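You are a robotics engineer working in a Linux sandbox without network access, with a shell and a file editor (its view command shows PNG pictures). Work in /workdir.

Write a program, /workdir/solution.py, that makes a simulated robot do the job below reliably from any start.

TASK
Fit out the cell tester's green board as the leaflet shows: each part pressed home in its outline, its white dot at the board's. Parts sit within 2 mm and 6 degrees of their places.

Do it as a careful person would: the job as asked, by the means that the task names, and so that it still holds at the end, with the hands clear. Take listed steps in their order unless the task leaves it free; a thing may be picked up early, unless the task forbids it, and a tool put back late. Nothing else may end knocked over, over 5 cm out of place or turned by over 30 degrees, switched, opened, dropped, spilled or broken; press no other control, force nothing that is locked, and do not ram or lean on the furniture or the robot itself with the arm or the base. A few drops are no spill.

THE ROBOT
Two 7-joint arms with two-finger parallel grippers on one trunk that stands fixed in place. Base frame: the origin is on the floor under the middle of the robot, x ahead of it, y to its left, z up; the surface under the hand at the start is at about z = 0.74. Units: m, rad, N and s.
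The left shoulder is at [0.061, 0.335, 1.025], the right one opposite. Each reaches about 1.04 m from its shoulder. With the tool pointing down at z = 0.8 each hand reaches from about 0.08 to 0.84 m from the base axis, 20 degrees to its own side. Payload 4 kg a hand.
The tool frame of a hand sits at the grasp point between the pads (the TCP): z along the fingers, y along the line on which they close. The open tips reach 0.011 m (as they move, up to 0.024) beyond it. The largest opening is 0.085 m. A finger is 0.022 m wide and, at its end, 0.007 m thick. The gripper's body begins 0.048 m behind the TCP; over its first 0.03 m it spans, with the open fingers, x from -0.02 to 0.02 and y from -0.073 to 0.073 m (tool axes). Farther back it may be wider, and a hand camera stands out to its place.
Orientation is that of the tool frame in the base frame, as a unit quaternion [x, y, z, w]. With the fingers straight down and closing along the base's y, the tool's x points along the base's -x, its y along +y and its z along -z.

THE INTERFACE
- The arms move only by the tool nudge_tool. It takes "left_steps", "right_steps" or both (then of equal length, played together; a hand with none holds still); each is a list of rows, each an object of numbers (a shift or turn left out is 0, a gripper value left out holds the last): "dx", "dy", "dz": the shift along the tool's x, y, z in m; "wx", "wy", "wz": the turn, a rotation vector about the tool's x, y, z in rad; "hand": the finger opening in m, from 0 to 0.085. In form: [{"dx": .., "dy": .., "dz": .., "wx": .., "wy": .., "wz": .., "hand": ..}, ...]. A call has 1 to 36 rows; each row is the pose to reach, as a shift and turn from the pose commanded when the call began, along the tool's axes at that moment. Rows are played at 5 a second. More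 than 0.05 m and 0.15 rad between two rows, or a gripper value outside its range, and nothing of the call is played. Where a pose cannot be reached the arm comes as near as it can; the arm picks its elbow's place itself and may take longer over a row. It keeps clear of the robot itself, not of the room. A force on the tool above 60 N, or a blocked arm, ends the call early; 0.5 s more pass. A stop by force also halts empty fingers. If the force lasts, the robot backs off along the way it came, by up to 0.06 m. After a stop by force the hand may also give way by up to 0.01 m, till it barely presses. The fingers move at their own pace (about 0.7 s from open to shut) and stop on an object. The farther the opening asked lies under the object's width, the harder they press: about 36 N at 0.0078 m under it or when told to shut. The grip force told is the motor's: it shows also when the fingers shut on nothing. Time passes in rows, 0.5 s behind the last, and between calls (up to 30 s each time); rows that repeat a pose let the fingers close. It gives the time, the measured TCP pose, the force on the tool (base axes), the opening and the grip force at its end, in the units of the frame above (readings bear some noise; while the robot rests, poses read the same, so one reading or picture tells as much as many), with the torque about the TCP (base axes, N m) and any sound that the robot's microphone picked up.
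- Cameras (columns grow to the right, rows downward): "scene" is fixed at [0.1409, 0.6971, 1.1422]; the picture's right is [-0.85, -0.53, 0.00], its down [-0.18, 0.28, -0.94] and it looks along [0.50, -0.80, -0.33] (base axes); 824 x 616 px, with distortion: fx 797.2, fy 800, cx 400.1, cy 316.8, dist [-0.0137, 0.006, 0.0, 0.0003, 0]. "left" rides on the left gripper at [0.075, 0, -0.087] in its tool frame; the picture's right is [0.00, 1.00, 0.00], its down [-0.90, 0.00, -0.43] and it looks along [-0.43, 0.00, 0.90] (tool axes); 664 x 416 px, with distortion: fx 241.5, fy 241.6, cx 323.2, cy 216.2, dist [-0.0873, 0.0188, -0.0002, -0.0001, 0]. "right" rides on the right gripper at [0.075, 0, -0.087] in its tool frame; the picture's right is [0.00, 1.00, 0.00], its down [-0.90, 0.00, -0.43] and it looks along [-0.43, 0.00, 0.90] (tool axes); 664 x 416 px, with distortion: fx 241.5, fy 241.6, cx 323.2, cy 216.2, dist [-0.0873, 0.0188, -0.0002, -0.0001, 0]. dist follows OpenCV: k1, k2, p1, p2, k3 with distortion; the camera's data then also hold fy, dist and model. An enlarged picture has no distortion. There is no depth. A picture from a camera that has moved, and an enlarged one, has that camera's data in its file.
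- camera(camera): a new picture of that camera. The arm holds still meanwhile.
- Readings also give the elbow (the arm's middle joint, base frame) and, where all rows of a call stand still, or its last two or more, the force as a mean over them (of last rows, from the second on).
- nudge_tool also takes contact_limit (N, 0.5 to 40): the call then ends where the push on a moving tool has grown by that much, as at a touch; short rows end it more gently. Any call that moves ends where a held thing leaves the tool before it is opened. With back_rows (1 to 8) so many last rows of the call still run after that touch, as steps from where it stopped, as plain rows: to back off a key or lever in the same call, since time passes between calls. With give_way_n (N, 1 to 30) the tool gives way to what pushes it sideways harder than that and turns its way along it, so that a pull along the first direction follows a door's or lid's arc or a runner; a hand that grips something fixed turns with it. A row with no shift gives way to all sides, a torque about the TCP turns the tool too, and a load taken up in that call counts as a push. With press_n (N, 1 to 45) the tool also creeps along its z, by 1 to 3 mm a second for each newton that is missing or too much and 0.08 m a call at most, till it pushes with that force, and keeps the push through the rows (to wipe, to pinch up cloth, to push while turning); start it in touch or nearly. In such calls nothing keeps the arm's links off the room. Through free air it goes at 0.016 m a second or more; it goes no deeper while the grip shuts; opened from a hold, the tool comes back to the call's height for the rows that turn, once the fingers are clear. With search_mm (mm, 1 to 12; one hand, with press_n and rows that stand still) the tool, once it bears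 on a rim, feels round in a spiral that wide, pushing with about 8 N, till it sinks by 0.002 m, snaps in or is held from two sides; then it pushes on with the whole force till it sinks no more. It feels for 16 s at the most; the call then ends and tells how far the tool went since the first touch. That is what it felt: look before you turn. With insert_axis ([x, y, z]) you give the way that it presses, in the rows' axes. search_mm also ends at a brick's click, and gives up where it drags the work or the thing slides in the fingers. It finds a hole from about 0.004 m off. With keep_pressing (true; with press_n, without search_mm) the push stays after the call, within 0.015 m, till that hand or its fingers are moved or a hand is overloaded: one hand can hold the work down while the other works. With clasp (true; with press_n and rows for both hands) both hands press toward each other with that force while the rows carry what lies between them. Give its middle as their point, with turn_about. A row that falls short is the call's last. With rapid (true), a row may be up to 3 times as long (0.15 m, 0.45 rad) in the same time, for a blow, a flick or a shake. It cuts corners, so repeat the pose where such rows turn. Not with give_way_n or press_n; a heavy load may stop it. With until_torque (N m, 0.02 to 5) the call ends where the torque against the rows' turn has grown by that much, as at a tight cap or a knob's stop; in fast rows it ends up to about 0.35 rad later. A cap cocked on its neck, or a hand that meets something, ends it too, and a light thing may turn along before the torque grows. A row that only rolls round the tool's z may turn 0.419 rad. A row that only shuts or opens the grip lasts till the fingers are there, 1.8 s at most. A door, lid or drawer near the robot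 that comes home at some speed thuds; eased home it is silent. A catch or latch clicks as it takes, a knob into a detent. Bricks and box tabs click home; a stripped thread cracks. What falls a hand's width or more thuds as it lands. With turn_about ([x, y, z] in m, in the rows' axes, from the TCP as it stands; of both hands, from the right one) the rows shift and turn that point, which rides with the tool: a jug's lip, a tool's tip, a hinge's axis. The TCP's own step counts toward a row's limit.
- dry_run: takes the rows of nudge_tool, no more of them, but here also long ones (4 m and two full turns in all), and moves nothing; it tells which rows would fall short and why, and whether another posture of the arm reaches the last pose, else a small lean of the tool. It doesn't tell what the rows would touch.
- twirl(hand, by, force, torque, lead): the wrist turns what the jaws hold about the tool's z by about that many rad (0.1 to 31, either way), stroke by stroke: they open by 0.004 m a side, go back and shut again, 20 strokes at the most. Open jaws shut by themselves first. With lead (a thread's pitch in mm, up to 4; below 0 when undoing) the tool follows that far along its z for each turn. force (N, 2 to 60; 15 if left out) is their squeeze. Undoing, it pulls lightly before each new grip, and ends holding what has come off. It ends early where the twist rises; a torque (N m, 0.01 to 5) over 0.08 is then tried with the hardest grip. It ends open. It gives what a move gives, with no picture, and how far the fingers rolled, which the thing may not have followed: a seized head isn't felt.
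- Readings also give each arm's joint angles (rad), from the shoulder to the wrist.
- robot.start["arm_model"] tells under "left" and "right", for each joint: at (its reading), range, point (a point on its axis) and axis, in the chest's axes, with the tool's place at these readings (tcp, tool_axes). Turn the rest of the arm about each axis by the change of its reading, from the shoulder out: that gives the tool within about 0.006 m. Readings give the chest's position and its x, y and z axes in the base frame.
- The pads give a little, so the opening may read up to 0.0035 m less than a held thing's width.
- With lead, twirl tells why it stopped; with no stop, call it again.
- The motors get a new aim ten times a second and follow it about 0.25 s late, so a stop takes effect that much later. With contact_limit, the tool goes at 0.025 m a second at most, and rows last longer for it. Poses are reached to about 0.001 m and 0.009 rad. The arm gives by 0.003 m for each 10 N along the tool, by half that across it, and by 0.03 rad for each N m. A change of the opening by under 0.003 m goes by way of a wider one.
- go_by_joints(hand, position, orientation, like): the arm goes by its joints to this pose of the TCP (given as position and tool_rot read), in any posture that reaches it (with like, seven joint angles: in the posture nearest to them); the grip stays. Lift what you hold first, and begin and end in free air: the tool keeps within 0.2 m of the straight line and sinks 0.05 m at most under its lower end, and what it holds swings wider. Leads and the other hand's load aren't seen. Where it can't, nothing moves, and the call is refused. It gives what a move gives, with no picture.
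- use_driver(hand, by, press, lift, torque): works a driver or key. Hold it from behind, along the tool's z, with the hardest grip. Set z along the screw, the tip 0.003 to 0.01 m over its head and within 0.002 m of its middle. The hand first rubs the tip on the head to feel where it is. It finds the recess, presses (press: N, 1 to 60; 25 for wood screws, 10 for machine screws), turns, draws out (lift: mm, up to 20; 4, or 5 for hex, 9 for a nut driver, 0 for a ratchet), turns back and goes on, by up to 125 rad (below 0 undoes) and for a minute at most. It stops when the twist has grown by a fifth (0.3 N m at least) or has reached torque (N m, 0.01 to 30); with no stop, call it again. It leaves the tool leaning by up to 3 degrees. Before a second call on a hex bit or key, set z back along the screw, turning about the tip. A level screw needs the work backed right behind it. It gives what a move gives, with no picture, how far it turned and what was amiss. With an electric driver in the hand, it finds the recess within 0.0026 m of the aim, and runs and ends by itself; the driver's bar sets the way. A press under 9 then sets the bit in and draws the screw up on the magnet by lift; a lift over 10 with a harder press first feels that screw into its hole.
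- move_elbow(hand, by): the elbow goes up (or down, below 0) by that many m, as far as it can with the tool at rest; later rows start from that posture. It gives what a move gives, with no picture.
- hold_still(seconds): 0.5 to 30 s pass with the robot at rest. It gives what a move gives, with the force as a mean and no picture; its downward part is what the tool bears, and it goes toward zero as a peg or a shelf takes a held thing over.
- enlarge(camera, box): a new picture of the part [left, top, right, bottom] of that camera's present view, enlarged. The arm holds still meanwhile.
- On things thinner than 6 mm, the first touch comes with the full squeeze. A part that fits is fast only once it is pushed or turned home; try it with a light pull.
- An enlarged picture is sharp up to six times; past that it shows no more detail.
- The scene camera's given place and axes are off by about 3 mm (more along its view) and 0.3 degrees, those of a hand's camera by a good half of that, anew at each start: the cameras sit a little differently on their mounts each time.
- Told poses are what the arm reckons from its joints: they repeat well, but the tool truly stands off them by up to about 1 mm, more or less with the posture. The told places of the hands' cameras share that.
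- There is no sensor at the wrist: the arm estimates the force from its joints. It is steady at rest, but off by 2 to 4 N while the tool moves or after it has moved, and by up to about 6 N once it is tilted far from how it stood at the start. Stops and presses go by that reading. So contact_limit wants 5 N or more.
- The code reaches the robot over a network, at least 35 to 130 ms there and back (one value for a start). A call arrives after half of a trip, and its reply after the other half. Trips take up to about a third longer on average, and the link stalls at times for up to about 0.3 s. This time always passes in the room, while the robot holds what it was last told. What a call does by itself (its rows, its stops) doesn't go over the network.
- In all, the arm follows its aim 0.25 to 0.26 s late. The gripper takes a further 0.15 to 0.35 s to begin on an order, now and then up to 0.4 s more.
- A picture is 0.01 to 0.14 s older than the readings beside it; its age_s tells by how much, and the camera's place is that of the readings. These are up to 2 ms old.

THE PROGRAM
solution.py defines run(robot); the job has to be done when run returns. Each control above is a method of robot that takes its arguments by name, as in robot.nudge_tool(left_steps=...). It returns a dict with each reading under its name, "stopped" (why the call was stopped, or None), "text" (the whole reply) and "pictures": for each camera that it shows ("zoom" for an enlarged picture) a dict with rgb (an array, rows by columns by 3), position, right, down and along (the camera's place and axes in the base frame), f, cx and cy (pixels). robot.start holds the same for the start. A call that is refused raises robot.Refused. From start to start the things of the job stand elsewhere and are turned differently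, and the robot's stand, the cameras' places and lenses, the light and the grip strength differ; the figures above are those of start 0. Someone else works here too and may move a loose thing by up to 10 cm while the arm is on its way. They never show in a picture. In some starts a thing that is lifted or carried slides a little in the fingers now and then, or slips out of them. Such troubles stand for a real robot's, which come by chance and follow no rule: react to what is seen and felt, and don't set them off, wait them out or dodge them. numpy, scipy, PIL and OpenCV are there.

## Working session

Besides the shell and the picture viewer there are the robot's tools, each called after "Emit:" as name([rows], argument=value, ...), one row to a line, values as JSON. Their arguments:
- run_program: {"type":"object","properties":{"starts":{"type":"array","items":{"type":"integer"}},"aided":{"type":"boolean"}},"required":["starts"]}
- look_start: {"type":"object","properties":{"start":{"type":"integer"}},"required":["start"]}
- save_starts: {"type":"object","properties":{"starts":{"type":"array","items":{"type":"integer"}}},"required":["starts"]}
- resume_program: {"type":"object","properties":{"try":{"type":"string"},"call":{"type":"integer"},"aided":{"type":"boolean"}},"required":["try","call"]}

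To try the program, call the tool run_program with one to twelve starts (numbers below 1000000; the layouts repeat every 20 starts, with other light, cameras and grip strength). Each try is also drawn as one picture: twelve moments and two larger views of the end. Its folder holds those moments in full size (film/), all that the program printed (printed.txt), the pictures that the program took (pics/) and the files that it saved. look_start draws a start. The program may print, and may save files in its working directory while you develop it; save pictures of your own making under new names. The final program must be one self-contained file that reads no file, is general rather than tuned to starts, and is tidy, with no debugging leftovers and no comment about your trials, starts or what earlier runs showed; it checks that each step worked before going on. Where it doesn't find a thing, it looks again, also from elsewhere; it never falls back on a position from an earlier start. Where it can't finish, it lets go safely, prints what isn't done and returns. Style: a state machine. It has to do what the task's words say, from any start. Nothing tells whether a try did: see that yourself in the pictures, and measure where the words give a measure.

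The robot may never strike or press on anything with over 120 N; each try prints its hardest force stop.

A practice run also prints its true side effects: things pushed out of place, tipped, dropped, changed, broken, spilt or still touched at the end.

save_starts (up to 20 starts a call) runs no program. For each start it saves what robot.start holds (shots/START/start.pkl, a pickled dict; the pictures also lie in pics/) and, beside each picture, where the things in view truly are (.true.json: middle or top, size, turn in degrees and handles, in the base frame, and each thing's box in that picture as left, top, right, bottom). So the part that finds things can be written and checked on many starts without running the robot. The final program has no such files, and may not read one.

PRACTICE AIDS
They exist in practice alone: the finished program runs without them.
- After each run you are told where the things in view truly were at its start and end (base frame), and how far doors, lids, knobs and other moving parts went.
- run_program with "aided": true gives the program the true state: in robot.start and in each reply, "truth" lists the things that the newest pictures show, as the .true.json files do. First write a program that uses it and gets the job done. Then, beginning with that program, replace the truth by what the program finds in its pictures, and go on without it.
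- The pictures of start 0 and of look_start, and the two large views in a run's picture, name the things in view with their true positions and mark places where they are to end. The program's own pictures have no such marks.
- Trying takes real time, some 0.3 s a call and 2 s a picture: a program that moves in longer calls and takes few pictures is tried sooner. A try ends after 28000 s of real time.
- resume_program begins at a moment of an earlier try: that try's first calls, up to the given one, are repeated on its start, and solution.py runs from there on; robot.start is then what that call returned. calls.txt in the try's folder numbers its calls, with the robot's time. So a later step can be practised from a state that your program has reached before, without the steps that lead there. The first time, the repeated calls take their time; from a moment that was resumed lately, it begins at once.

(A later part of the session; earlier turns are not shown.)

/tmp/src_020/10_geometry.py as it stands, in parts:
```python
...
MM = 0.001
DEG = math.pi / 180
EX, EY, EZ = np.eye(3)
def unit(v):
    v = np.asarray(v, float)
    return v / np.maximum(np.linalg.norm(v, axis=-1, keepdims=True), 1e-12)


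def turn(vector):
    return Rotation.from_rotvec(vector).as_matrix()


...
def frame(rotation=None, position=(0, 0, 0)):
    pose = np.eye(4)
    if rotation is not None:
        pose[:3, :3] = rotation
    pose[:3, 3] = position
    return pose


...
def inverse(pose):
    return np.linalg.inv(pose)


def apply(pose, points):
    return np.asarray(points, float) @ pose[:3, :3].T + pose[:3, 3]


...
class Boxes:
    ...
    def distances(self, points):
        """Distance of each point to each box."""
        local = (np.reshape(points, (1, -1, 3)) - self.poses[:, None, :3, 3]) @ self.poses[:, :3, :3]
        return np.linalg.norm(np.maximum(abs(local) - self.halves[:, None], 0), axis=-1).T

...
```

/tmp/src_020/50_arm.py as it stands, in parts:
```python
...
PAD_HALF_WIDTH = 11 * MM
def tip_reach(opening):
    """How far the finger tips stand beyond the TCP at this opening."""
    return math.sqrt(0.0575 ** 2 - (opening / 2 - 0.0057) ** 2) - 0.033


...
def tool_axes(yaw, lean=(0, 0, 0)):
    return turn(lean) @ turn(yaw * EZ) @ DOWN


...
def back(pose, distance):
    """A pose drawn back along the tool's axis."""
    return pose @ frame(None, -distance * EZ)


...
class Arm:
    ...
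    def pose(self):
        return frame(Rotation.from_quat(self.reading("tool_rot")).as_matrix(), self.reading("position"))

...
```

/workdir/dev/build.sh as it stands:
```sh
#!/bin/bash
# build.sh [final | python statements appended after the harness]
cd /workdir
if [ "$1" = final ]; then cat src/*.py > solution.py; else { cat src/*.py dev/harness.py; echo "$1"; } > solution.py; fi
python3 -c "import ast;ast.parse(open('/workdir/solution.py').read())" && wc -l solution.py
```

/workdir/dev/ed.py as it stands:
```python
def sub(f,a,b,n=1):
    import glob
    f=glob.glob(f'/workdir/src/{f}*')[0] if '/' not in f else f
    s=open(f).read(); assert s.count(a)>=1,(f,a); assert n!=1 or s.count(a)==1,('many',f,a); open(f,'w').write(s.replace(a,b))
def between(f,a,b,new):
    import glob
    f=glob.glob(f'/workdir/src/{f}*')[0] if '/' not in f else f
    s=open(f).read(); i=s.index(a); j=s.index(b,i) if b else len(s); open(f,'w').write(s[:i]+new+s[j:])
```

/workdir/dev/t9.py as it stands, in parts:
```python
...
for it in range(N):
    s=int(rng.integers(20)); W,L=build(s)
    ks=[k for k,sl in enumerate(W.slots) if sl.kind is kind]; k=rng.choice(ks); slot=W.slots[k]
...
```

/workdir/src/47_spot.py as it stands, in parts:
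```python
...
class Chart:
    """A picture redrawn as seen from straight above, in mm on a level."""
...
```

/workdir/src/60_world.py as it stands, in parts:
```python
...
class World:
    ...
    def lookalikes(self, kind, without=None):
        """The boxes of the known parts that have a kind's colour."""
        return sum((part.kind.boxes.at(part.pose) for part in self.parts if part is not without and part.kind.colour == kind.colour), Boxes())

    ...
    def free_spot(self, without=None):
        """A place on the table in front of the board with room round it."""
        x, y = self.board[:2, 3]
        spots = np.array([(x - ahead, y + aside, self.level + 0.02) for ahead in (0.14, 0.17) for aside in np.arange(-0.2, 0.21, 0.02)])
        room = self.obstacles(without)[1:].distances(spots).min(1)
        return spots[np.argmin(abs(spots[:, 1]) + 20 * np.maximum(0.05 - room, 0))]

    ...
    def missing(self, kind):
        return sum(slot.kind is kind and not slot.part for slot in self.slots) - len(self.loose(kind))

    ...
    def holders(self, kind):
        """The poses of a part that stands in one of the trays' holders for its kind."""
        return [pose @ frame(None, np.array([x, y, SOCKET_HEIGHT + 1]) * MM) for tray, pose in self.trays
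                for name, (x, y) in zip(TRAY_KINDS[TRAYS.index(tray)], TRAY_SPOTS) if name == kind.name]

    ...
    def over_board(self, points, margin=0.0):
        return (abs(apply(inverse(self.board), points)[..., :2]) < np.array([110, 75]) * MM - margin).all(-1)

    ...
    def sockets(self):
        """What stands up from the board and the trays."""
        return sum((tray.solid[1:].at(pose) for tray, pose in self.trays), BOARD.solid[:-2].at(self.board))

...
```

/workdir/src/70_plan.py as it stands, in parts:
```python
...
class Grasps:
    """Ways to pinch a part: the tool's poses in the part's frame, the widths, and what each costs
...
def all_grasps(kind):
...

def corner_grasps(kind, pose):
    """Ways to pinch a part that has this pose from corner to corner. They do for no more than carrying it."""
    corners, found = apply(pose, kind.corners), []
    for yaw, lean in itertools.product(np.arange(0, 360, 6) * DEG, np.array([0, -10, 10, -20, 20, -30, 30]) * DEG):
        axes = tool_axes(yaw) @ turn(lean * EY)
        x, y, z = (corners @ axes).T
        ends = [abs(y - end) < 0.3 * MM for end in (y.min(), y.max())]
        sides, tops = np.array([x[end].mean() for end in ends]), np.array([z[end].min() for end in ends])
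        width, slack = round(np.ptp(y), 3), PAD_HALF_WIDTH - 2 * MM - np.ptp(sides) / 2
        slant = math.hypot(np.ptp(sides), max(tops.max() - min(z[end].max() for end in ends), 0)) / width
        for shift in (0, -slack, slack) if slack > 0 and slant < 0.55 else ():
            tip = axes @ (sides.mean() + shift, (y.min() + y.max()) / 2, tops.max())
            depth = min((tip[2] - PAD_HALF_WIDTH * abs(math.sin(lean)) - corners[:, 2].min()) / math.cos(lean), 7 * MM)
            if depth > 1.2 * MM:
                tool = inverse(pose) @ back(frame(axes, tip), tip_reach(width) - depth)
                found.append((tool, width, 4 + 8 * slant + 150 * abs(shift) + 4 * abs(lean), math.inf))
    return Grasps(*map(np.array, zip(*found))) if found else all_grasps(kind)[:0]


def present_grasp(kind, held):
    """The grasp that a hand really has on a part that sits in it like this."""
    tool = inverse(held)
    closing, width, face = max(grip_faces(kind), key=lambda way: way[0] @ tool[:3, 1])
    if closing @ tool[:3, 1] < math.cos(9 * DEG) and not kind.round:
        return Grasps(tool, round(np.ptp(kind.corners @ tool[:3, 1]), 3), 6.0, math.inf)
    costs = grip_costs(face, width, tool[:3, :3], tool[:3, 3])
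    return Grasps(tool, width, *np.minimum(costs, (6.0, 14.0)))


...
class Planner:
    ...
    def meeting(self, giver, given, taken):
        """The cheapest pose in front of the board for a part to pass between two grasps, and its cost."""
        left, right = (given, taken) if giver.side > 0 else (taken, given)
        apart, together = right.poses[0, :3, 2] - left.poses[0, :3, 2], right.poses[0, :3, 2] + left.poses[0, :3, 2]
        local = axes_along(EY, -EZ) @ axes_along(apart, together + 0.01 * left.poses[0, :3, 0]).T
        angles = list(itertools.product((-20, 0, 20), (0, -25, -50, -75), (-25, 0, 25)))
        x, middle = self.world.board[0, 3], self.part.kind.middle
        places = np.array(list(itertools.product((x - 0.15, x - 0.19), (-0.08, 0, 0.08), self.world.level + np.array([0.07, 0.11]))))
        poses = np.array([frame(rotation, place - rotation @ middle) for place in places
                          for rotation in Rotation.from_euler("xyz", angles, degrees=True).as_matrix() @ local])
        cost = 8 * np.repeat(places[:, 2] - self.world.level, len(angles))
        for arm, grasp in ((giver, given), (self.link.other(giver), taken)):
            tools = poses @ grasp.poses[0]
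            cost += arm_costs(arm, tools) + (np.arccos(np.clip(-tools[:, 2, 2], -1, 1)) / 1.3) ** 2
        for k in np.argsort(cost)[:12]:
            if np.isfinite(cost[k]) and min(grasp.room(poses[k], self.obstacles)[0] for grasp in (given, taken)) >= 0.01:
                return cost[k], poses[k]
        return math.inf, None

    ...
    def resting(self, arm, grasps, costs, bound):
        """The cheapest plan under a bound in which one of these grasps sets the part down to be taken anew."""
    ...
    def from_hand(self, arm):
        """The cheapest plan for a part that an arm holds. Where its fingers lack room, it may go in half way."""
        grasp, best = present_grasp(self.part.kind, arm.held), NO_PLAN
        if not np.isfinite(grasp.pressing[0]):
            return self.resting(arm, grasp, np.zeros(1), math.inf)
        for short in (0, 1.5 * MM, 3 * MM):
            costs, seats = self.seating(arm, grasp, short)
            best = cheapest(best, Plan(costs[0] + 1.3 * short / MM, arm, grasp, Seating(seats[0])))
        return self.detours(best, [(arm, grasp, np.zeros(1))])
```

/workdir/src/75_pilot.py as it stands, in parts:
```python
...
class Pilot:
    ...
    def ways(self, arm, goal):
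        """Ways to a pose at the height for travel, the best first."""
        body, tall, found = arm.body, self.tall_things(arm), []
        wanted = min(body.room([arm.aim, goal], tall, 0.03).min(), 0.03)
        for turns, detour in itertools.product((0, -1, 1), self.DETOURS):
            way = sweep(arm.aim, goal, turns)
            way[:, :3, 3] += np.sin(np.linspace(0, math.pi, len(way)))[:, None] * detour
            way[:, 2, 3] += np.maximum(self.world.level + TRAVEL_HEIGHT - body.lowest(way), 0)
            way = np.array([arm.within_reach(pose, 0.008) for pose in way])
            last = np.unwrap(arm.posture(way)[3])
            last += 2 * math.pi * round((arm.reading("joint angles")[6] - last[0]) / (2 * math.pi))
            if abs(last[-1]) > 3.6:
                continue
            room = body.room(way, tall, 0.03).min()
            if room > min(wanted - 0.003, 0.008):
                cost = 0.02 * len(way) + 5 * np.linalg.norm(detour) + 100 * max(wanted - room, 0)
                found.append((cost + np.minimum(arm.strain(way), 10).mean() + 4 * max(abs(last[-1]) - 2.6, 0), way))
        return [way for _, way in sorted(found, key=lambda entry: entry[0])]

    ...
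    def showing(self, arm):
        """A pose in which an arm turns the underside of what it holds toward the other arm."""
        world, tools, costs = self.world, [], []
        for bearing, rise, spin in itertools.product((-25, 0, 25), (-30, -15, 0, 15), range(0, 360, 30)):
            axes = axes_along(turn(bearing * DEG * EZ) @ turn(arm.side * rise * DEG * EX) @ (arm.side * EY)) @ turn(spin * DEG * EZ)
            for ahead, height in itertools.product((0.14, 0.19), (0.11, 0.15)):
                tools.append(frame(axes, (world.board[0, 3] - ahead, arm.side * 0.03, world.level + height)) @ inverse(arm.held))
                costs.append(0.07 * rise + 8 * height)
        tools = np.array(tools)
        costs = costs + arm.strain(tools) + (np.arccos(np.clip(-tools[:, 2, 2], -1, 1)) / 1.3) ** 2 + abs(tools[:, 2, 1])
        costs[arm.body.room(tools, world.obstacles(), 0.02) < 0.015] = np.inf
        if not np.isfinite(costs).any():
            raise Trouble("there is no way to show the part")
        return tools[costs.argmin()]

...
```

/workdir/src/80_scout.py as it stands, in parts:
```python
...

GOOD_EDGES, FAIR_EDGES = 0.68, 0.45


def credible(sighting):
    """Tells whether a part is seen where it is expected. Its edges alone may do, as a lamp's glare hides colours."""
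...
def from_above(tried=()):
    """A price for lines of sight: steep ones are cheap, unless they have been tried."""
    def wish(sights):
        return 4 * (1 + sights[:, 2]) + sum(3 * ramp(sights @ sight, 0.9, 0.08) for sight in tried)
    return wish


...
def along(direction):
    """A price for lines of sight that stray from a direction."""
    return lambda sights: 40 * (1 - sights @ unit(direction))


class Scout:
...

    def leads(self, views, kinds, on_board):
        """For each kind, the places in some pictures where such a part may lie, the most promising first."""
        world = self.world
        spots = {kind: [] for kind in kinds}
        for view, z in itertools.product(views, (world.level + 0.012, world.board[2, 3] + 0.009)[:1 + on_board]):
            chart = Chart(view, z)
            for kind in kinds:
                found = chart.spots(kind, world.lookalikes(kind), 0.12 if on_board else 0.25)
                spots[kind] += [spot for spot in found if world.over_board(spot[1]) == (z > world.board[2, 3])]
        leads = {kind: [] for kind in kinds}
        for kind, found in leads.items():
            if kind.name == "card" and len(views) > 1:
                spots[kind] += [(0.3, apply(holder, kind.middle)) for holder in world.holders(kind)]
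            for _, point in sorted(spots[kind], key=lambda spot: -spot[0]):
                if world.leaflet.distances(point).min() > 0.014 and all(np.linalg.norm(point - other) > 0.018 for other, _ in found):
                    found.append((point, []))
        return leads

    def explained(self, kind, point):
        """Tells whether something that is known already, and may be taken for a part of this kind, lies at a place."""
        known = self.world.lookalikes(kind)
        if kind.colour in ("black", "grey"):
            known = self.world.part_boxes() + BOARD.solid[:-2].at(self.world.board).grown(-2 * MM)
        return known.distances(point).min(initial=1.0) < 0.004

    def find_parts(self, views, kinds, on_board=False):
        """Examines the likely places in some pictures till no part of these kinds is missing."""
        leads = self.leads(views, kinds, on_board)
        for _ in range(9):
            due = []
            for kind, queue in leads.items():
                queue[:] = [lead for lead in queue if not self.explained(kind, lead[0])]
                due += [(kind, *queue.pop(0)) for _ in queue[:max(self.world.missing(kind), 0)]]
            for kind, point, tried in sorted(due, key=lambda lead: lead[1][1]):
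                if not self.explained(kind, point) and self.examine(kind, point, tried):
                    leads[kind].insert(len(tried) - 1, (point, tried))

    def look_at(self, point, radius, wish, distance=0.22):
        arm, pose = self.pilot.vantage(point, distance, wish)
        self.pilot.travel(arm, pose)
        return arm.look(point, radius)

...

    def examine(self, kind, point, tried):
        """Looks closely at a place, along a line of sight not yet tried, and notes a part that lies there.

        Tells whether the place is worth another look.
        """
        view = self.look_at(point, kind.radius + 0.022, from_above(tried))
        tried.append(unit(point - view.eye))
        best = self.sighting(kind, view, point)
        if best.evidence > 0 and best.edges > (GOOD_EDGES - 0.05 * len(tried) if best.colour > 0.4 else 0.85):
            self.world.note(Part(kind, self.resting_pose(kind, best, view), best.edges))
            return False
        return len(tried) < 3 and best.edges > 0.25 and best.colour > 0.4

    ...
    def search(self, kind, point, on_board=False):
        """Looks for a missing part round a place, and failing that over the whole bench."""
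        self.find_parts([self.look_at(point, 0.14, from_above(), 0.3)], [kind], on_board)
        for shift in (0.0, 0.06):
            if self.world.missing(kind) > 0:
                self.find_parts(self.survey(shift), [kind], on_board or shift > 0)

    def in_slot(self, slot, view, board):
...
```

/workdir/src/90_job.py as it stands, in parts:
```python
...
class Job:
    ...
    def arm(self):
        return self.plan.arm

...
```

```bash
cd /workdir; cat > /tmp/e.py <<'E'
import sys; sys.path.insert(0,'/workdir/dev')
from ed import *
between('80','    def leads(self','    def explained(','''    def leads(self, views, kind, on_board):
        """The places in some pictures where a part of this kind may lie, the most promising first."""
        world, spots, found = self.world, [], []
        known, least = world.lookalikes(kind), 0.08 if on_board else 0.25
        if kind.name == "card":
            known, least = known + world.sockets(), 0.015
            spots = [(0.0, apply(holder, kind.middle), 0.5 * EX - EZ) for holder in world.holders(kind) if len(views) > 3]
        for view, z in itertools.product(views, (world.level + 0.012, world.board[2, 3] + 0.009)[:1 + on_board]):
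            spots += [(promise, point, unit(point - view.eye) - 0.3 * EZ) for promise, point in chart(view, z).spots(kind, known, least)
                      if world.over_board(point) == (z > world.board[2, 3])]
        for _, point, sight in sorted(spots, key=lambda spot: -spot[0]):
            if world.leaflet.distances(point).min() > 0.014 and all(np.linalg.norm(point - lead.point) > 0.018 for lead in found):
                found.append(Lead(point, sight, []))
        return found

''')
between('80','        leads = self.leads(views, kinds, on_board)','    def look_at(','''        leads = {kind: self.leads(views, kind, on_board) for kind in kinds if self.world.missing(kind) > 0}
        for _ in range(9):
            due = []
            for kind, queue in leads.items():
                queue[:] = [lead for lead in queue if not self.explained(kind, lead.point)]
                due += [(kind, queue.pop(0)) for _ in queue[:max(self.world.missing(kind), 0)]]
            for kind, lead in sorted(due, key=lambda entry: entry[1].point[1]):
                if not self.explained(kind, lead.point) and self.examine(kind, lead):
                    leads[kind].insert(len(lead.tried) - 1, lead)

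''')
sub('80','''    def examine(self, kind, point, tried):''','''    def examine(self, kind, lead):''')
sub('80','''        view = self.look_at(point, kind.radius + 0.022, from_above(tried))
''','''        point, sight, tried = lead
        view = self.look_at(point, kind.radius + 0.022, along(sight) if kind.name == "card" and not tried else from_above(tried))
''')
sub('80','''GOOD_EDGES, FAIR_EDGES = 0.68, 0.45
''','''GOOD_EDGES, FAIR_EDGES = 0.68, 0.45
Lead = collections.namedtuple("Lead", "point sight tried")
chart = functools.lru_cache(12)(Chart)
''')
sub('80','''        self.find_parts([self.look_at(point, 0.14, from_above(), 0.3)], [kind], on_board)
''','''        self.find_parts([self.look_at(point, 0.14, from_above(), 0.3)], [kind], on_board)
        if on_board and self.world.missing(kind) > 0:
            aside = -math.copysign(0.7, point[1]) * EY
            self.find_parts([self.look_at(point, 0.14, along(slant - EZ), 0.3) for slant in (0.7 * EX, aside)], [kind], on_board)
''')
# keep things away from the table's edge
sub('70','itertools.product((x - 0.15, x - 0.19), (-0.08, 0, 0.08)','itertools.product((x - 0.115, x - 0.15), (-0.08, 0, 0.08)')
sub('70','cost = 8 * np.repeat(places[:, 2] - self.world.level, len(angles))','cost = np.repeat(12 * (places[:, 2] - self.world.level) + 8 * (x - 0.115 - places[:, 0]), len(angles))')
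sub('75','itertools.product((0.14, 0.19), (0.11, 0.15))','itertools.product((0.11, 0.15), (0.11, 0.15))')
sub('75','costs.append(0.07 * rise + 8 * height)','costs.append(0.07 * rise + 8 * (height + ahead))')
sub('75','''                found.append((cost + np.minimum''','''                cost += 30 * bool(arm.load) * max(self.world.board[0, 3] - 0.16 - way[:, 0, 3].min(), 0)
                found.append((cost + np.minimum''')
sub('60','''for ahead in (0.14, 0.17) for aside''','''for ahead in (0.135, 0.165) for aside''')
sub('60','np.argmin(abs(spots[:, 1]) + 20','np.argmin(abs(spots[:, 1]) - spots[:, 0] + 20')
E
python3 /tmp/e.py; grep -n "class View" -A22 src/40_view.py; python3 dev/t8.py 0,5,9,17 2>&1 | cut -c1-600
```

```text
23:class View:
24-    """A picture without distortion, where it was taken from, and the boxes that may hide things in it."""
25-
26-    def __init__(self, picture, pose=None, cover=None, gain=1.0):
27-        u, _, v = np.linalg.svd(np.stack([picture["right"], picture["down"], picture["along"]], 1))
28-        self.pose = frame(u @ v, picture["position"]) if pose is None else pose
29-        self.f, self.centre = picture["f"], np.array([picture["cx"], picture["cy"]])
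30-        self.rgb = np.asarray(picture["rgb"], np.uint8)
31-        self.cover = Boxes() if cover is None else cover
32-        self.gain = gain
33-
34-    @property
35-    def eye(self):
36-        return self.pose[:3, 3]
37-
38-    def project(self, points):
39-        local = apply(inverse(self.pose), points)
40-        depth = np.maximum(local[..., 2], 1e-4)
41-        return self.centre + self.f * local[..., :2] / depth[..., None], depth
42-
43-    def rays(self, pixels):
44-        flat = (np.asarray(pixels, float) - self.centre) / self.f
45-        return np.concatenate([flat, np.ones_like(flat[..., :1])], -1) @ self.pose[:3, :3].T
{'processor': 4012, 'radio': 4384, 'display': 3948, 'card': 4594, 'relay': 4544, 'plug': 4796, 'fuse': 4828, 'buzzer': 12348, 'knob': 13374}
0 15s disp rR4.1y0 rS0.1x0 | rela rH10.1x90>x30 | plug lH4.3x75>x15 | fuse lH11.0x75>x15
5 16s radi rR6.0x15 rS1.0x15 | card rS5.1x45 | card rS4.1x30 | rela rS4.8x15 | plug lH5.0x105>x15 | plug rH4.3x75>x15 | fuse lH11.1x75>x15
9 14s radi rR4.1y0 rS0.1x0 | plug rH4.3x75>x15 | plug rH4.2x75>x15 | fuse rH11.2x75>x15
17 15s plug lH4.7x75>x0 | plug rH5.1x105>x15 | fuse shove10.7 [26.31 -9.58  0.  ] h8.0 2.1s
```

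```bash
cd /workdir; cat > /tmp/e.py <<'E'
import sys; sys.path.insert(0,'/workdir/dev')
from ed import *
between('80','    def leads(self','    def explained(','''    def spots(self, chart, kind, on_board):
        """The places in a chart where a part of this kind may lie, each with its promise and a line of sight."""
        world = self.world
        known, least = world.lookalikes(kind), 0.08 if on_board else 0.25
        if kind.name == "card":
            known, least = known + world.sockets(), 0.015
        return [(promise, point, unit(point - chart.view.eye) - 0.3 * EZ) for promise, point in chart.spots(kind, known, least)
                if world.over_board(point) == (chart.z > world.board[2, 3])]

    def leads(self, views, kinds, on_board):
        """For each kind, the places in some pictures where such a part may lie, the most promising first."""
        world = self.world
        spots, leads = ({kind: [] for kind in kinds} for _ in range(2))
        for view, z in itertools.product(views, (world.level + 0.012, world.board[2, 3] + 0.009)[:1 + on_board]):
            chart = Chart(view, z)
            for kind in kinds:
                spots[kind] += self.spots(chart, kind, on_board)
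        for kind, found in leads.items():
            if kind.name == "card" and len(views) > 2:
                spots[kind] += [(0.0, apply(holder, kind.middle), 0.5 * EX - EZ) for holder in world.holders(kind)]
            for _, point, sight in sorted(spots[kind], key=lambda spot: -spot[0]):
                if world.leaflet.distances(point).min() > 0.014 and all(np.linalg.norm(point - lead.point) > 0.018 for lead in found):
                    found.append(Lead(point, sight, []))
        return leads

''')
sub('80','{kind: self.leads(views, kind, on_board) for kind in kinds if self.world.missing(kind) > 0}','self.leads(views, [kind for kind in kinds if self.world.missing(kind) > 0], on_board)')
sub('80','chart = functools.lru_cache(12)(Chart)\n','')
E
python3 /tmp/e.py; grep -n "rC\|plan none" runs/021_start5/log.txt | head -3; grep "sight card" runs/021_start5/log.txt | awk '$1>1080' | grep "c 0.[89]" | head -4 | cut -c1-100; cd dev; python3 show.py 021_start5 89,122,155 021_start15 46 -n
```

```text
128: 422.9 #304     plan none 0.6s
258:1252.1 #856     plan none 0.8s
270:1413.8 #963     plan none 0.9s
1093.6 #759     v155 sight card ev 379 e 0.80 c 0.94 at [774.1 -98.3 763.9] tilt 91 1.1s
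1265.5 #867     v187 sight card ev 359 e 0.76 c 0.93 at [774.3 -98.5 762.3] tilt 92 1.2s
1425.4 #972     v219 sight card ev 362 e 0.75 c 0.93 at [774.6 -98.0 762.4] tilt 91 1.2s
1582.7 #1073     v251 sight card ev 363 e 0.75 c 0.93 at [774.4 -98.2 762.4] tilt 91 1.1s
```

View /workdir/v/s.png

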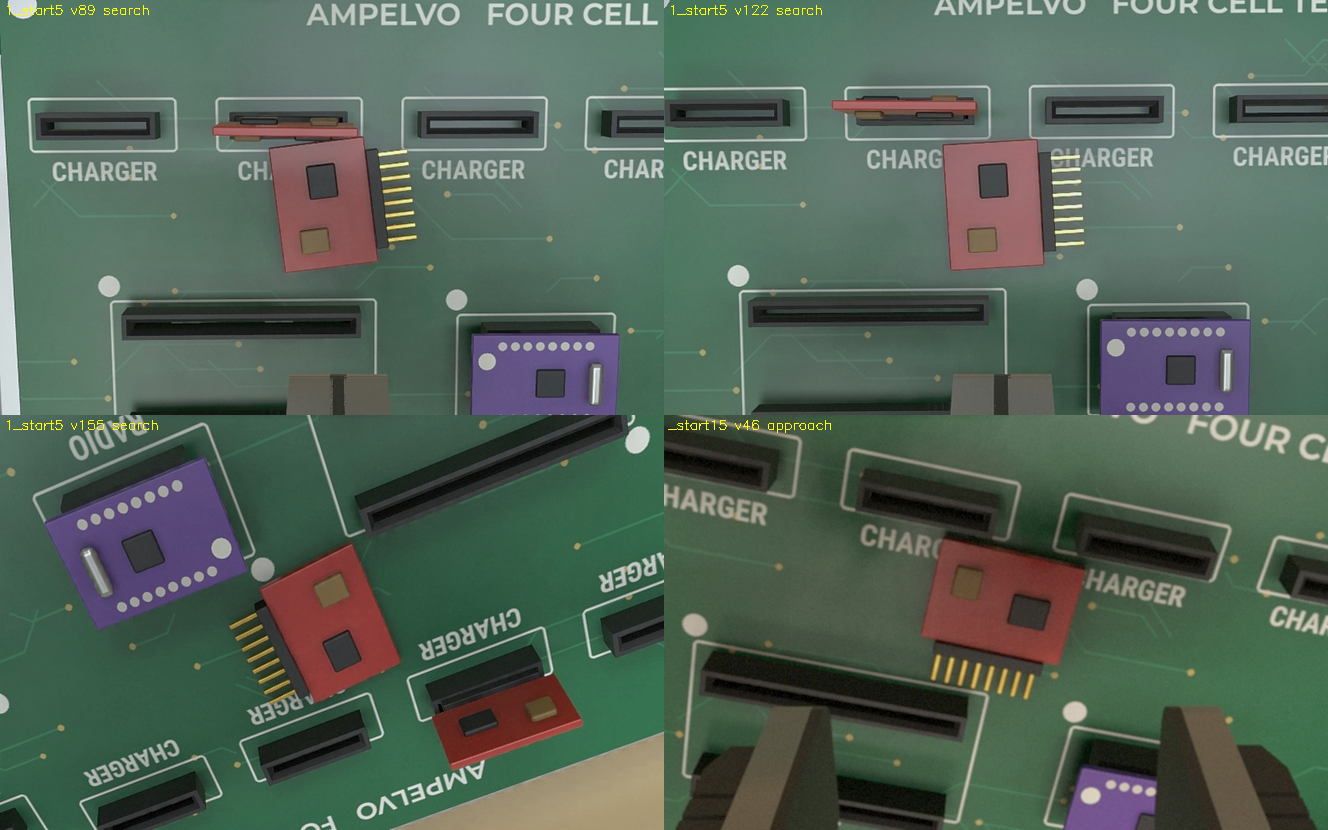

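```bash
cd /workdir; cat > /tmp/e.py <<'E'
import sys; sys.path.insert(0,'/workdir/dev')
from ed import *
between('70','def corner_grasps(','def present_grasp(','''def corner_grasps(kind, pose):
    """Ways to pinch a part that has this pose by its outermost corners or edges. They do for no more than carrying it."""
    corners, found = apply(pose, kind.corners), []
    edge = pose[:3, np.argmin(abs(pose[2, :3]))]
    for yaw in math.atan2(edge[1], edge[0]) + np.arange(0, 360, 6) * DEG:
        reach = corners @ tool_axes(yaw)[:, 1]
        ends = [corners[abs(reach - end) < 0.3 * MM] for end in (reach.min(), reach.max())]
        touches = np.array([(*end[:, :2].mean(0), end[:, 2].max()) for end in ends])
        width, step = round(np.ptp(reach), 3), max(max(end[:, 2].min() for end in ends) - touches[:, 2].min(), 0)
        for lean in np.array([0, -10, 10, -20, 20, -30, 30]) * DEG:
            axes = tool_axes(yaw) @ turn(lean * EY)
            x, y, z = (touches @ axes).T
            slack, slant = PAD_HALF_WIDTH - 2 * MM - np.ptp(x) / 2, math.hypot(np.ptp(x), step) / width
            for shift in (0, -slack, slack) if slack > 0 and slant < 0.55 else ():
                tip = axes @ (x.mean() + shift, y.mean(), z.max())
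                depth = min((tip[2] - PAD_HALF_WIDTH * abs(math.sin(lean)) - corners[:, 2].min()) / math.cos(lean), 7 * MM)
                if depth > 1.2 * MM:
                    tool = inverse(pose) @ back(frame(axes, tip), tip_reach(width) - depth)
                    found.append((tool, width, 4 + 8 * slant + 150 * abs(shift) + 4 * abs(lean), math.inf))
    return Grasps(*map(np.array, zip(*found))) if found else all_grasps(kind)[:0]


''')
sub('70','''        if not np.isfinite(grasp.pressing[0]):
            return self.resting(arm, grasp, np.zeros(1), math.inf)
''','''        if not np.isfinite(grasp.pressing[0]):
            return best
''')
E
python3 /tmp/e.py; sed -i 's/s=int(rng.integers(20))/s=int(rng.integers(20)) if "-f" not in sys.argv else 5/' dev/t9.py; python3 dev/t9.py card 40 2 -f; for k in fuse plug relay; do python3 dev/t9.py $k 25 3; done
```

```text
7 5 6 [12. 30.]  sh30 FAIL 2s
11 5 5 [-31.  24.]  FAIL 1s
21 5 6 [-71.  27.]  FAIL 1s
25 5 4 [32. 14.]  FAIL 1s
27 5 5 [29. 13.]  sh25 C18 3s
37 5 6 [-27.  26.]  sh27 C18 2s
card 40 carry 31 direct 34 fail 4
18 17 13 [ 69. -37.]  sh29 H14 4s
fuse 25 carry 17 direct 24 fail 0
plug 25 carry 5 direct 25 fail 0
relay 25 carry 2 direct 25 fail 0
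```

```bash
cd /workdir; dev/build.sh "_ONLY=[1,2,3,4,5,6,13]; _DROPK=(4,5,6,13); _BACK=0.04; _LIMIT=2000"
```

```text
2808 solution.py
```

Emit:
run_program(starts=[15,5,2,13,17,9], aided=true)

```text
start 15: the program ran to its end; ended at 1830 s after 1297 calls; force stops 0; side effects: none; picture: runs/022_start15/film.png
truly, at the start (base frame, m): processor module middle [0.423, 0.061, 0.747], turned 106.0 degrees; relay middle [0.586, 0.306, 0.757], turned -36.0 degrees; charger card middle [0.618, 0.128, 0.763], turned -90.0 degrees; charger card middle [0.56, 0.266, 0.763], turned -90.0 degrees; terminal plug middle [0.709, 0.138, 0.746], turned 157.0 degrees; fuse middle [0.547, 0.181, 0.748], turned -91.0 degrees; buzzer middle [0.581, 0.217, 0.754], turned 70.0 degrees; display module middle [0.614, -0.238, 0.752], turned -105.0 degrees; radio module middle [0.7, -0.259, 0.746], turned 5.0 degrees; relay middle [0.553, -0.479, 0.751], turned -71.0 degrees; charger card middle [0.56, -0.274, 0.763], turned -90.0 degrees; charger card middle [0.56, -0.348, 0.763], turned -90.0 degrees; terminal plug middle [0.455, -0.102, 0.746], turned 157.0 degrees; knurled knob middle [0.441, -0.362, 0.748], turned 43.0 degrees; first module board middle [0.56, 0.2, 0.747], turned -90.0 degrees; green main board middle [0.6, -0.07, 0.759], turned -90.0 degrees
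truly, at the end (base frame, m): processor module middle [0.387, 0.137, 0.747], turned 106.0 degrees; relay middle [0.586, 0.306, 0.757], turned -36.0 degrees; charger card middle [0.645, -0.087, 0.778], turned 91.0 degrees; charger card middle [0.643, 0.026, 0.778], turned -89.0 degrees; terminal plug middle [0.709, 0.138, 0.746], turned 157.0 degrees; fuse middle [0.545, -0.062, 0.774], turned -89.0 degrees; buzzer middle [0.581, 0.217, 0.754], turned 70.0 degrees; display module middle [0.594, -0.13, 0.77], turned -89.0 degrees; radio module middle [0.593, -0.065, 0.77], turned -89.0 degrees; relay middle [0.553, -0.479, 0.751], turned -71.0 degrees; charger card middle [0.644, -0.012, 0.778], turned 91.0 degrees; charger card middle [0.644, -0.05, 0.778], turned -89.0 degrees; terminal plug middle [0.455, -0.102, 0.746], turned 157.0 degrees; knurled knob middle [0.441, -0.362, 0.748], turned 43.0 degrees; second module board middle [0.56, -0.34, 0.747], turned -90.0 degrees; yellow lead middle [0.677, -0.532, 0.742]
Trouble: dropped card
Trouble: the card did not come up
Trouble: the card was not gripped
Trouble: the card was not gripped
Trouble: the card was not gripped
Trouble: the card was not gripped
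Trouble: the card was not gripped
Trouble: the card was not gripped
Trouble: the board is not where it was
Trouble: dropped card
Trouble: there is no place to look from
Trouble: the card was not gripped
Trouble: the card was not gripped
Trouble: the card is seen differently each time
Trouble: the card is seen differently each time
Trouble: the card is seen differently each time
Trouble: the card is seen differently each time
Trouble: dropped card
Trouble: dropped fuse
Not fitted: processor, relay, relay, plug, plug, knob, buzzer
done 7 t 1829.8

start 5: the program ran to its end; ended at 1375 s after 1027 calls; force stops 0; side effects: none; picture: runs/022_start5/film.png
truly, at the start (base frame, m): processor module middle [0.552, 0.172, 0.747], turned 74.0 degrees; relay middle [0.619, 0.05, 0.751], turned -158.0 degrees; charger card middle [0.778, 0.091, 0.763], turned -92.0 degrees; charger card middle [0.724, 0.231, 0.763], turned -92.0 degrees; terminal plug middle [0.688, 0.165, 0.752], turned -58.0 degrees; fuse middle [0.609, -0.032, 0.743], turned 132.0 degrees; buzzer middle [0.654, 0.02, 0.748], turned 12.0 degrees; display module middle [0.559, -0.285, 0.746], turned 27.0 degrees; radio module middle [0.861, -0.365, 0.746], turned 78.0 degrees; relay middle [0.574, -0.397, 0.751], turned 62.0 degrees; charger card middle [0.724, -0.329, 0.763], turned -92.0 degrees; charger card middle [0.722, -0.403, 0.763], turned -92.0 degrees; terminal plug middle [0.635, -0.093, 0.746], turned 13.0 degrees; knurled knob middle [0.718, -0.365, 0.754], turned -89.0 degrees; first module board middle [0.722, 0.165, 0.747], turned -92.0 degrees
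truly, at the end (base frame, m): processor module middle [0.552, 0.172, 0.747], turned 74.0 degrees; relay middle [0.619, 0.05, 0.751], turned -158.0 degrees; charger card middle [0.797, -0.068, 0.778], turned 90.0 degrees; charger card middle [0.797, -0.03, 0.778], turned -90.0 degrees; terminal plug middle [0.688, 0.165, 0.752], turned -58.0 degrees; fuse middle [0.697, -0.117, 0.773], turned -90.0 degrees; buzzer middle [0.654, 0.02, 0.748], turned 12.0 degrees; display module middle [0.745, -0.186, 0.77], turned -90.0 degrees; radio module middle [0.745, -0.12, 0.77], turned -90.0 degrees; relay middle [0.574, -0.397, 0.751], turned 62.0 degrees; charger card middle [0.797, -0.106, 0.778], turned -90.0 degrees; charger card middle [0.797, -0.144, 0.778], turned 91.0 degrees; terminal plug middle [0.634, -0.091, 0.746], turned 12.0 degrees; knurled knob middle [0.718, -0.365, 0.754], turned -89.0 degrees
Trouble: dropped card
Trouble: the left arm was held up on its way
Trouble: the card was not gripped
Trouble: the card was not gripped
Trouble: dropped card
Trouble: dropped card
Trouble: dropped fuse
Trouble: the fuse was not gripped
Not fitted: processor, relay, relay, plug, plug, knob, buzzer
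done 7 t 1375.0

start 2: the program ran to its end; ended at 1245 s after 957 calls; force stops 0; side effects: none; picture: runs/022_start2/film.png
truly, at the start (base frame, m): processor module middle [0.734, 0.279, 0.747], turned 58.0 degrees; relay middle [0.553, 0.012, 0.748], turned -21.0 degrees; charger card middle [0.668, 0.078, 0.763], turned -90.0 degrees; charger card middle [0.61, 0.216, 0.763], turned -90.0 degrees; terminal plug middle [0.463, 0.007, 0.746], turned 160.0 degrees; fuse middle [0.53, 0.136, 0.748], turned 14.0 degrees; buzzer middle [0.709, 0.222, 0.748], turned -86.0 degrees; display module middle [0.512, -0.373, 0.749], turned 98.0 degrees; radio module middle [0.487, -0.108, 0.746], turned 69.0 degrees; relay middle [0.629, -0.542, 0.751], turned -33.0 degrees; charger card middle [0.61, -0.324, 0.763], turned -90.0 degrees; charger card middle [0.61, -0.398, 0.763], turned -90.0 degrees; terminal plug middle [0.55, -0.253, 0.746], turned -74.0 degrees; knurled knob middle [0.677, -0.511, 0.751], turned -7.0 degrees; first module board middle [0.61, 0.15, 0.747], turned -90.0 degrees; second module board middle [0.61, -0.39, 0.747], turned -90.0 degrees
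truly, at the end (base frame, m): processor module middle [0.734, 0.279, 0.747], turned 58.0 degrees; relay middle [0.553, 0.012, 0.748], turned -21.0 degrees; charger card middle [0.696, -0.068, 0.778], turned -90.0 degrees; charger card middle [0.696, -0.03, 0.778], turned 90.0 degrees; terminal plug middle [0.463, 0.007, 0.746], turned 160.0 degrees; fuse middle [0.596, -0.116, 0.773], turned -90.0 degrees; buzzer middle [0.709, 0.222, 0.748], turned -86.0 degrees; display module middle [0.644, -0.186, 0.772], turned -89.0 degrees; radio module middle [0.644, -0.12, 0.77], turned -91.0 degrees; relay middle [0.629, -0.542, 0.751], turned -33.0 degrees; charger card middle [0.696, -0.106, 0.778], turned -91.0 degrees; charger card middle [0.696, -0.144, 0.778], turned 90.0 degrees; terminal plug middle [0.55, -0.253, 0.746], turned -74.0 degrees; knurled knob middle [0.677, -0.511, 0.751], turned -7.0 degrees; second module board middle [0.61, -0.39, 0.747], turned -90.0 degrees; yellow lead middle [0.727, -0.582, 0.742]
Trouble: dropped card
Trouble: the card was not gripped
Trouble: the card did not come up
Trouble: the card did not come up
Trouble: the card has left the hand
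Trouble: dropped card
Trouble: dropped card
Trouble: the card has left the hand
Trouble: the fuse was not gripped
Trouble: dropped fuse
Not fitted: processor, relay, relay, plug, plug, knob, buzzer
done 7 t 1245.4

start 13: the program ran to its end; ended at 996 s after 763 calls; force stops 0; side effects: none; picture: runs/022_start13/film.png
truly, at the start (base frame, m): processor module middle [0.697, 0.323, 0.747], turned -59.0 degrees; relay middle [0.474, 0.286, 0.757], turned 4.0 degrees; charger card middle [0.618, 0.128, 0.763], turned -90.0 degrees; charger card middle [0.56, 0.266, 0.763], turned -90.0 degrees; terminal plug middle [0.482, -0.062, 0.746], turned 33.0 degrees; fuse middle [0.581, 0.317, 0.749], turned 161.0 degrees; buzzer middle [0.471, -0.138, 0.748], turned -138.0 degrees; display module middle [0.476, -0.357, 0.752], turned 180.0 degrees; radio module middle [0.414, -0.256, 0.746], turned 46.0 degrees; relay middle [0.685, -0.283, 0.751], turned 157.0 degrees; charger card middle [0.555, -0.257, 0.763], turned -90.0 degrees; charger card middle [0.555, -0.331, 0.763], turned -90.0 degrees; terminal plug middle [0.656, -0.481, 0.746], turned -109.0 degrees; knurled knob middle [0.465, -0.098, 0.748], turned 130.0 degrees; second module board middle [0.555, -0.323, 0.747], turned -90.0 degrees; yellow lead middle [0.677, -0.532, 0.742]
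truly, at the end (base frame, m): processor module middle [0.697, 0.323, 0.747], turned -59.0 degrees; relay middle [0.474, 0.286, 0.757], turned 4.0 degrees; charger card middle [0.646, -0.018, 0.778], turned 90.0 degrees; charger card middle [0.646, 0.02, 0.778], turned -90.0 degrees; terminal plug middle [0.482, -0.062, 0.746], turned 33.0 degrees; fuse middle [0.546, -0.066, 0.774], turned -90.0 degrees; buzzer middle [0.471, -0.138, 0.748], turned -138.0 degrees; display module middle [0.594, -0.136, 0.771], turned -90.0 degrees; radio module middle [0.594, -0.07, 0.77], turned -90.0 degrees; relay middle [0.685, -0.283, 0.751], turned 157.0 degrees; charger card middle [0.646, -0.055, 0.779], turned 91.0 degrees; charger card middle [0.646, -0.093, 0.779], turned 90.0 degrees; terminal plug middle [0.656, -0.481, 0.746], turned -109.0 degrees; knurled knob middle [0.465, -0.098, 0.748], turned 130.0 degrees; second module board middle [0.555, -0.323, 0.747], turned -90.0 degrees; yellow lead middle [0.677, -0.532, 0.742]
Trouble: dropped card
Trouble: dropped card
Trouble: dropped card
Trouble: dropped fuse
Not fitted: processor, relay, relay, plug, plug, knob, buzzer
done 7 t 996.0

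start 17: the program ran to its end; ended at 1534 s after 1191 calls; force stops 0; side effects: none; picture: runs/022_start17/film.png
truly, at the start (base frame, m): processor module middle [0.57, 0.302, 0.753], turned 101.0 degrees; relay middle [0.492, -0.131, 0.751], turned -167.0 degrees; charger card middle [0.668, 0.128, 0.763], turned -90.0 degrees; charger card middle [0.61, 0.266, 0.763], turned -90.0 degrees; terminal plug middle [0.585, 0.166, 0.752], turned -4.0 degrees; fuse middle [0.71, 0.099, 0.746], turned 177.0 degrees; buzzer middle [0.594, 0.357, 0.748], turned 134.0 degrees; display module middle [0.453, -0.237, 0.746], turned -135.0 degrees; radio module middle [0.755, -0.265, 0.746], turned -163.0 degrees; relay middle [0.814, -0.336, 0.751], turned 111.0 degrees; charger card middle [0.61, -0.274, 0.763], turned -90.0 degrees; charger card middle [0.61, -0.348, 0.763], turned -90.0 degrees; terminal plug middle [0.641, -0.456, 0.751], turned -118.0 degrees; knurled knob middle [0.716, -0.357, 0.751], turned 55.0 degrees; green main board middle [0.65, -0.07, 0.759], turned -90.0 degrees; second module board middle [0.61, -0.34, 0.747], turned -90.0 degrees
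truly, at the end (base frame, m): processor module middle [0.57, 0.302, 0.753], turned 101.0 degrees; relay middle [0.492, -0.131, 0.751], turned -167.0 degrees; charger card middle [0.696, -0.018, 0.778], turned 90.0 degrees; charger card middle [0.696, 0.02, 0.778], turned -90.0 degrees; terminal plug middle [0.585, 0.166, 0.752], turned -4.0 degrees; fuse middle [0.596, -0.066, 0.773], turned 89.0 degrees; buzzer middle [0.594, 0.357, 0.748], turned 134.0 degrees; display module middle [0.644, -0.136, 0.771], turned -91.0 degrees; radio module middle [0.644, -0.07, 0.77], turned -90.0 degrees; relay middle [0.814, -0.336, 0.751], turned 111.0 degrees; charger card middle [0.696, -0.056, 0.778], turned -90.0 degrees; charger card middle [0.696, -0.094, 0.778], turned -90.0 degrees; terminal plug middle [0.641, -0.456, 0.751], turned -118.0 degrees; knurled knob middle [0.716, -0.357, 0.751], turned 55.0 degrees; second module board middle [0.61, -0.34, 0.747], turned -90.0 degrees
Trouble: dropped card
Trouble: dropped card
Trouble: the right arm was held up on its way
Trouble: the left arm was held up on its way
Trouble: dropped card
Trouble: the left arm was held up on its way
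Trouble: it found no way there; nothing moved
Trouble: the left arm was held up on its way
Trouble: the left arm was held up on its way
Not fitted: processor, relay, relay, plug, plug, knob, buzzer
done 7 t 1534.0

start 9: the program ran to its end; ended at 1013 s after 778 calls; force stops 0; side effects: none; picture: runs/022_start9/film.png
truly, at the start (base frame, m): processor module middle [0.703, 0.259, 0.747], turned -120.0 degrees; relay middle [0.468, 0.25, 0.757], turned 179.0 degrees; charger card middle [0.614, 0.224, 0.763], turned -92.0 degrees; charger card middle [0.561, 0.364, 0.763], turned -92.0 degrees; terminal plug middle [0.44, 0.307, 0.746], turned 115.0 degrees; fuse middle [0.465, 0.198, 0.748], turned -123.0 degrees; buzzer middle [0.641, 0.455, 0.748], turned 53.0 degrees; display module middle [0.424, -0.133, 0.746], turned -9.0 degrees; radio module middle [0.599, -0.368, 0.746], turned 85.0 degrees; relay middle [0.536, -0.339, 0.757], turned 91.0 degrees; charger card middle [0.56, -0.174, 0.763], turned -90.0 degrees; charger card middle [0.56, -0.248, 0.763], turned -90.0 degrees; terminal plug middle [0.694, -0.229, 0.746], turned 129.0 degrees; knurled knob middle [0.453, -0.007, 0.748], turned 39.0 degrees; second module board middle [0.56, -0.24, 0.747], turned -90.0 degrees; green main board middle [0.6, 0.03, 0.759], turned -90.0 degrees
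truly, at the end (base frame, m): processor module middle [0.703, 0.259, 0.747], turned -120.0 degrees; relay middle [0.468, 0.25, 0.757], turned 179.0 degrees; charger card middle [0.646, 0.082, 0.778], turned 90.0 degrees; charger card middle [0.646, 0.12, 0.778], turned -90.0 degrees; terminal plug middle [0.44, 0.307, 0.746], turned 115.0 degrees; fuse middle [0.546, 0.034, 0.773], turned -90.0 degrees; buzzer middle [0.641, 0.455, 0.748], turned 53.0 degrees; display module middle [0.594, -0.036, 0.77], turned -90.0 degrees; radio module middle [0.594, 0.03, 0.77], turned -90.0 degrees; relay middle [0.536, -0.339, 0.757], turned 91.0 degrees; charger card middle [0.646, 0.044, 0.778], turned -90.0 degrees; charger card middle [0.646, 0.006, 0.779], turned -90.0 degrees; terminal plug middle [0.694, -0.229, 0.746], turned 129.0 degrees; knurled knob middle [0.453, -0.007, 0.748], turned 39.0 degrees; first module board middle [0.558, 0.298, 0.747], turned -92.0 degrees; black lead middle [0.677, -0.532, 0.742]
Trouble: dropped card
Trouble: dropped card
Trouble: dropped card
Trouble: dropped fuse
Trouble: the fuse was not gripped
Not fitted: processor, relay, relay, plug, plug, knob, buzzer
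done 7 t 1012.6
```

```bash
cd /workdir; python3 dev/sum.py 022_start15 "card[45]" 1300 | cut -c1-1300;  python3 dev/sum.py 022_start2 "card4|fuse" 700; python3 dev/sum.py 022_start5 "card4|fuse" 700; grep -B2 "held up\|no way" runs/022_start17/log.txt runs/022_start5/log.txt | cut -c17-420
```

```text
022_start15
card4 372+411: A lS2.7:x15 s.74 P I h.77 lS2.4:x16 !DROPPED REC SEARCH s.84 A lC17.6:r117 s.71 P STOP !the card did not come up REC SEARCH s.83 A lC14.0:r93 s.76 lH18.4:x90>y0 s.78 P !the card was not gripped REC A rH18.8:x90>y0 s.82 P !the card was not gripped REC A rH18.8:x90>y0 s.72 P !the card was not gripped REC A lH20.0:x90>y0 s.70 P !the card was not gripped REC A rH21.0:x90>y0 s.74 P !the card was not gripped REC A lH20.5:x90>y0 s.81 P !the card was not gripped REC A rS2.7:x15 s.81 P I h.70 rS3.1:x15 AL h.72 !the board is not where it was REC ASIDE SD A rS1.9:x15 s.83 rH14.3:x90>x15 s.81 P I h.76 rH9.7:x90>x15 H h.77 I h.77 lS2.5:x15 AL h.71 E snap snap PR V 0.6
card5 782+533: A rS2.7:x15 s.76 P I h.78 rS3.3:x15 !DROPPED REC SEARCH !there is no place to look from REC A lC9.8:r91 s.73 lC14.2:r90 s.75 P !the card was not gripped REC A lH22.0:x90>y0 s.69 lH21.6:x90>y0 s.68 P !the card was not gripped REC A lH20.7:x90>y0 s.67 lC15.6:r88 s.67 rC15.1:r91 s.75 lC14.0:r92 s.65 !the card is seen differently each time REC A rC15.0:r91 s.76 lC14.0:r92 s.68 rC15.0:r91 s.76 lC14.1:r92 s.68 !the card is seen differently each time REC A rC15.1:r91 s.76 lC14.4:r92 s.69 rC15.0:r91 s.78 lC14.0:r92 s.66 !the card is seen differently each time REC A rC14.9:r91 s.75 lC14.0:r92 s.68 rC15.0:r91 s.76 lC14.1:r92 s.67 !the card is seen differently each time REC A rC14.8:r91 s.76 rC14.1:r92 s.76 P I h.77(4.0,2)f plan none 0.0s ASIDE SD A rH6.7:x90>x15 s.83 rH13.7:x90>x15 s.82 P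 I h.77 rH9.5:x90>x15 H h.76 I h.75 lS3.2:x15 AL h.70 E NOSNAP PR snap snap V 1.5
022_start2
card4 368+292: A lS2.7:x15 s.80 P I h.72 lS3.4:x16 !DROPPED REC SEARCH s.83 A rC16.3:r73 s.79 rC16.7:r76 s.80 P !the card was not gripped REC A rC16.5:r76 s.79 rC14.4:r91 s.81 P STOP !the card did not come up REC SEARCH s.85 A rC14.2:r94 s.82 rC14.4:r91 s.81 P STOP !the card did not come up REC SEARCH s.85 A rC14.3:r95 s.80 rC14.1:r91 s.81 P I !the card has left the hand REC STOP SEARCH s.85 A rH14.9:x90>x15 s.82 P I h.79 rH8.9:x90>x15 H h.73 I h.79 lS3.2:x15 AL h.70 E NOSNAP PR V 0.4
fuse13 998+241: A rH10.8:x75>x15 s.83 P !the fuse was not gripped REC A lH10.9:x75>x15 s.15 SEARCH s.85 A lH10.9:x75>x15 s.93 P I h.79 lH8.7:x75>x15 H h.80 I h.92f rS1.6:x17 !DROPPED REC SEARCH s.86 A rH11.4:x75>x15 s.88 P I h.79 rH6.9:x75>x15 H h.88 I h.92(0.6,6)f lS1.7:x21 AL h.83 E NOSNAP PR snap snap V -0.2 CHECK -0.0 2.3 -0.2 -0.1 0.2 0.7 0.4 FINISH
022_start5
card4 388+434: A rS4.1:x30 s.83 P I h.84 rS3.3:x30 !DROPPED REC SEARCH s.74 A rC16.8:x72 s.86 rC16.8:x71 s.87 P I h.83 rH12.3:x71>x30 H h.86 I h.77 lS3.7:x31 AL STOP !the left arm was held up on its way REC SEARCH s.83 A lC17.7:r74 s.85 P STOP !the card was not gripped REC A rC18.0:r79 s.39 SEARCH s.83 A rC18.3:r79 s.84 rC18.1:r81 s.84 P !the card was not gripped REC A rC18.4:r81 s.00 SEARCH s.84 A lC18.3:r90 s.77 P I h.67 plan none 0.0s ASIDE SD A rH13.4:x90>x30 s.81 rH17.6:x90>x30 s.80 P I h.73 rH8.9:x91>x30 H h.71 I h.83(1.0,3)f lS3.9:x33 AL h.82 E NOSNAP PR snap snap V -0.3
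fuse13 1140+228: A lH8.2:x90>x0 s.85 lH10.5:x75>x15 s.88 P I h.77 lH6.8:x75>x15 H h.86 I h.92(0.6,5)f rS1.3:x20 !DROPPED REC SEARCH s.83 A rH15.9:x90>x15 s.85 P !the fuse was not gripped REC A rH19.1:x90>x15 s.91 P I h.83 rH7.9:x90>x15 H h.89 I h.93(0.6,4)f lS3.2:x19 AL h.81 E NOSNAP PR snap snap V 0.1 CHECK -0.9 -0.8 0.2 -0.7 0.1 -1.5 -0.4 FINISH
/log.txt- 720.4 #534 HAND_OVER card5
/log.txt- 724.2 #536     nudge r {} pos [612.7 -38.1 851.3] F [-0.6 -0.8 -0.6] w 0.0 stopped in row 12 (right hand): the held thing left the tool; the commanded pose is now the measured one 
/log.txt: 726.3 #538 !!! Trouble the right arm was held up on its way

/log.txt- 821.9 #608 HAND_OVER card5
/log.txt- 826.5 #610     nudge l {} pos [532.0 9.7 852.7] F [-0.5 1.2 -1.5] w 0.0 stopped in row 14 (left hand): the held thing left the tool; the commanded pose is now the measured one 
/log.txt: 828.6 #612 !!! Trouble the left arm was held up on its way

/log.txt-1396.5 #1054      46 left hand would fall short: row 16, 17, 18, 19, 20, 21, 22, 23 (row 16: joint 1 at its end (1 is at the shoulder); short by 0.014 m and 0.175 rad; another posture of the arm reaches the last pose)
/log.txt-1396.5 #1054     dry-run short left [594.0 -65.1 816.4] [0.59 0.72 0.36 2.15] [2.841, -0.965, 2.398, 1.74, -0.405, 0.492, -1.368]
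/log.txt:1401.7 #1056 !!! Refused it found no way there; nothing moved

/log.txt-1406.5 #1068     dry-run short left [594.1 -65.1 816.5] [0.59 0.72 0.36 2.15] [1.953, -0.208, 2.581, 1.93, 0.124, 1.044, -0.791]
/log.txt-1415.5 #1071     nudge l {} pos [507.4 36.9 872.1] F [0.4 0.5 -0.3] w 18.9  left hand out of reach, approached as far as the arm can: row 8 (row 8: joint 1 at its end (1 is at the shoulder); short by 0.024 m and 0.14 rad)
/log.txt:1417.7 #1073 !!! Trouble the left arm was held up on its way

/log.txt-1420.3 #1076 SET_DOWN fuse13
/log.txt-1421.0 #1077     nudge l {} pos [508.2 36.5 870.2] F [0.3 1.4 -0.1] w 18.9  left hand out of reach, approached as far as the arm can: row 1 (row 1: joint 1 at its end (1 is at the shoulder); short by 0.04 m and 0.0 rad)
/log.txt:1422.1 #1078 !!! Trouble the left arm was held up on its way

log.txt- 499.2 #377 ALIGN card4
log.txt- 513.7 #382     nudge l {} pos [764.9 -53.6 868.1] F [-1.1 0.8 -0.6] w 0.0 stopped in row 13 (left hand): the held thing left the tool; the commanded pose is now the measured one 
log.txt: 514.7 #383 !!! Trouble the left arm was held up on its way
```

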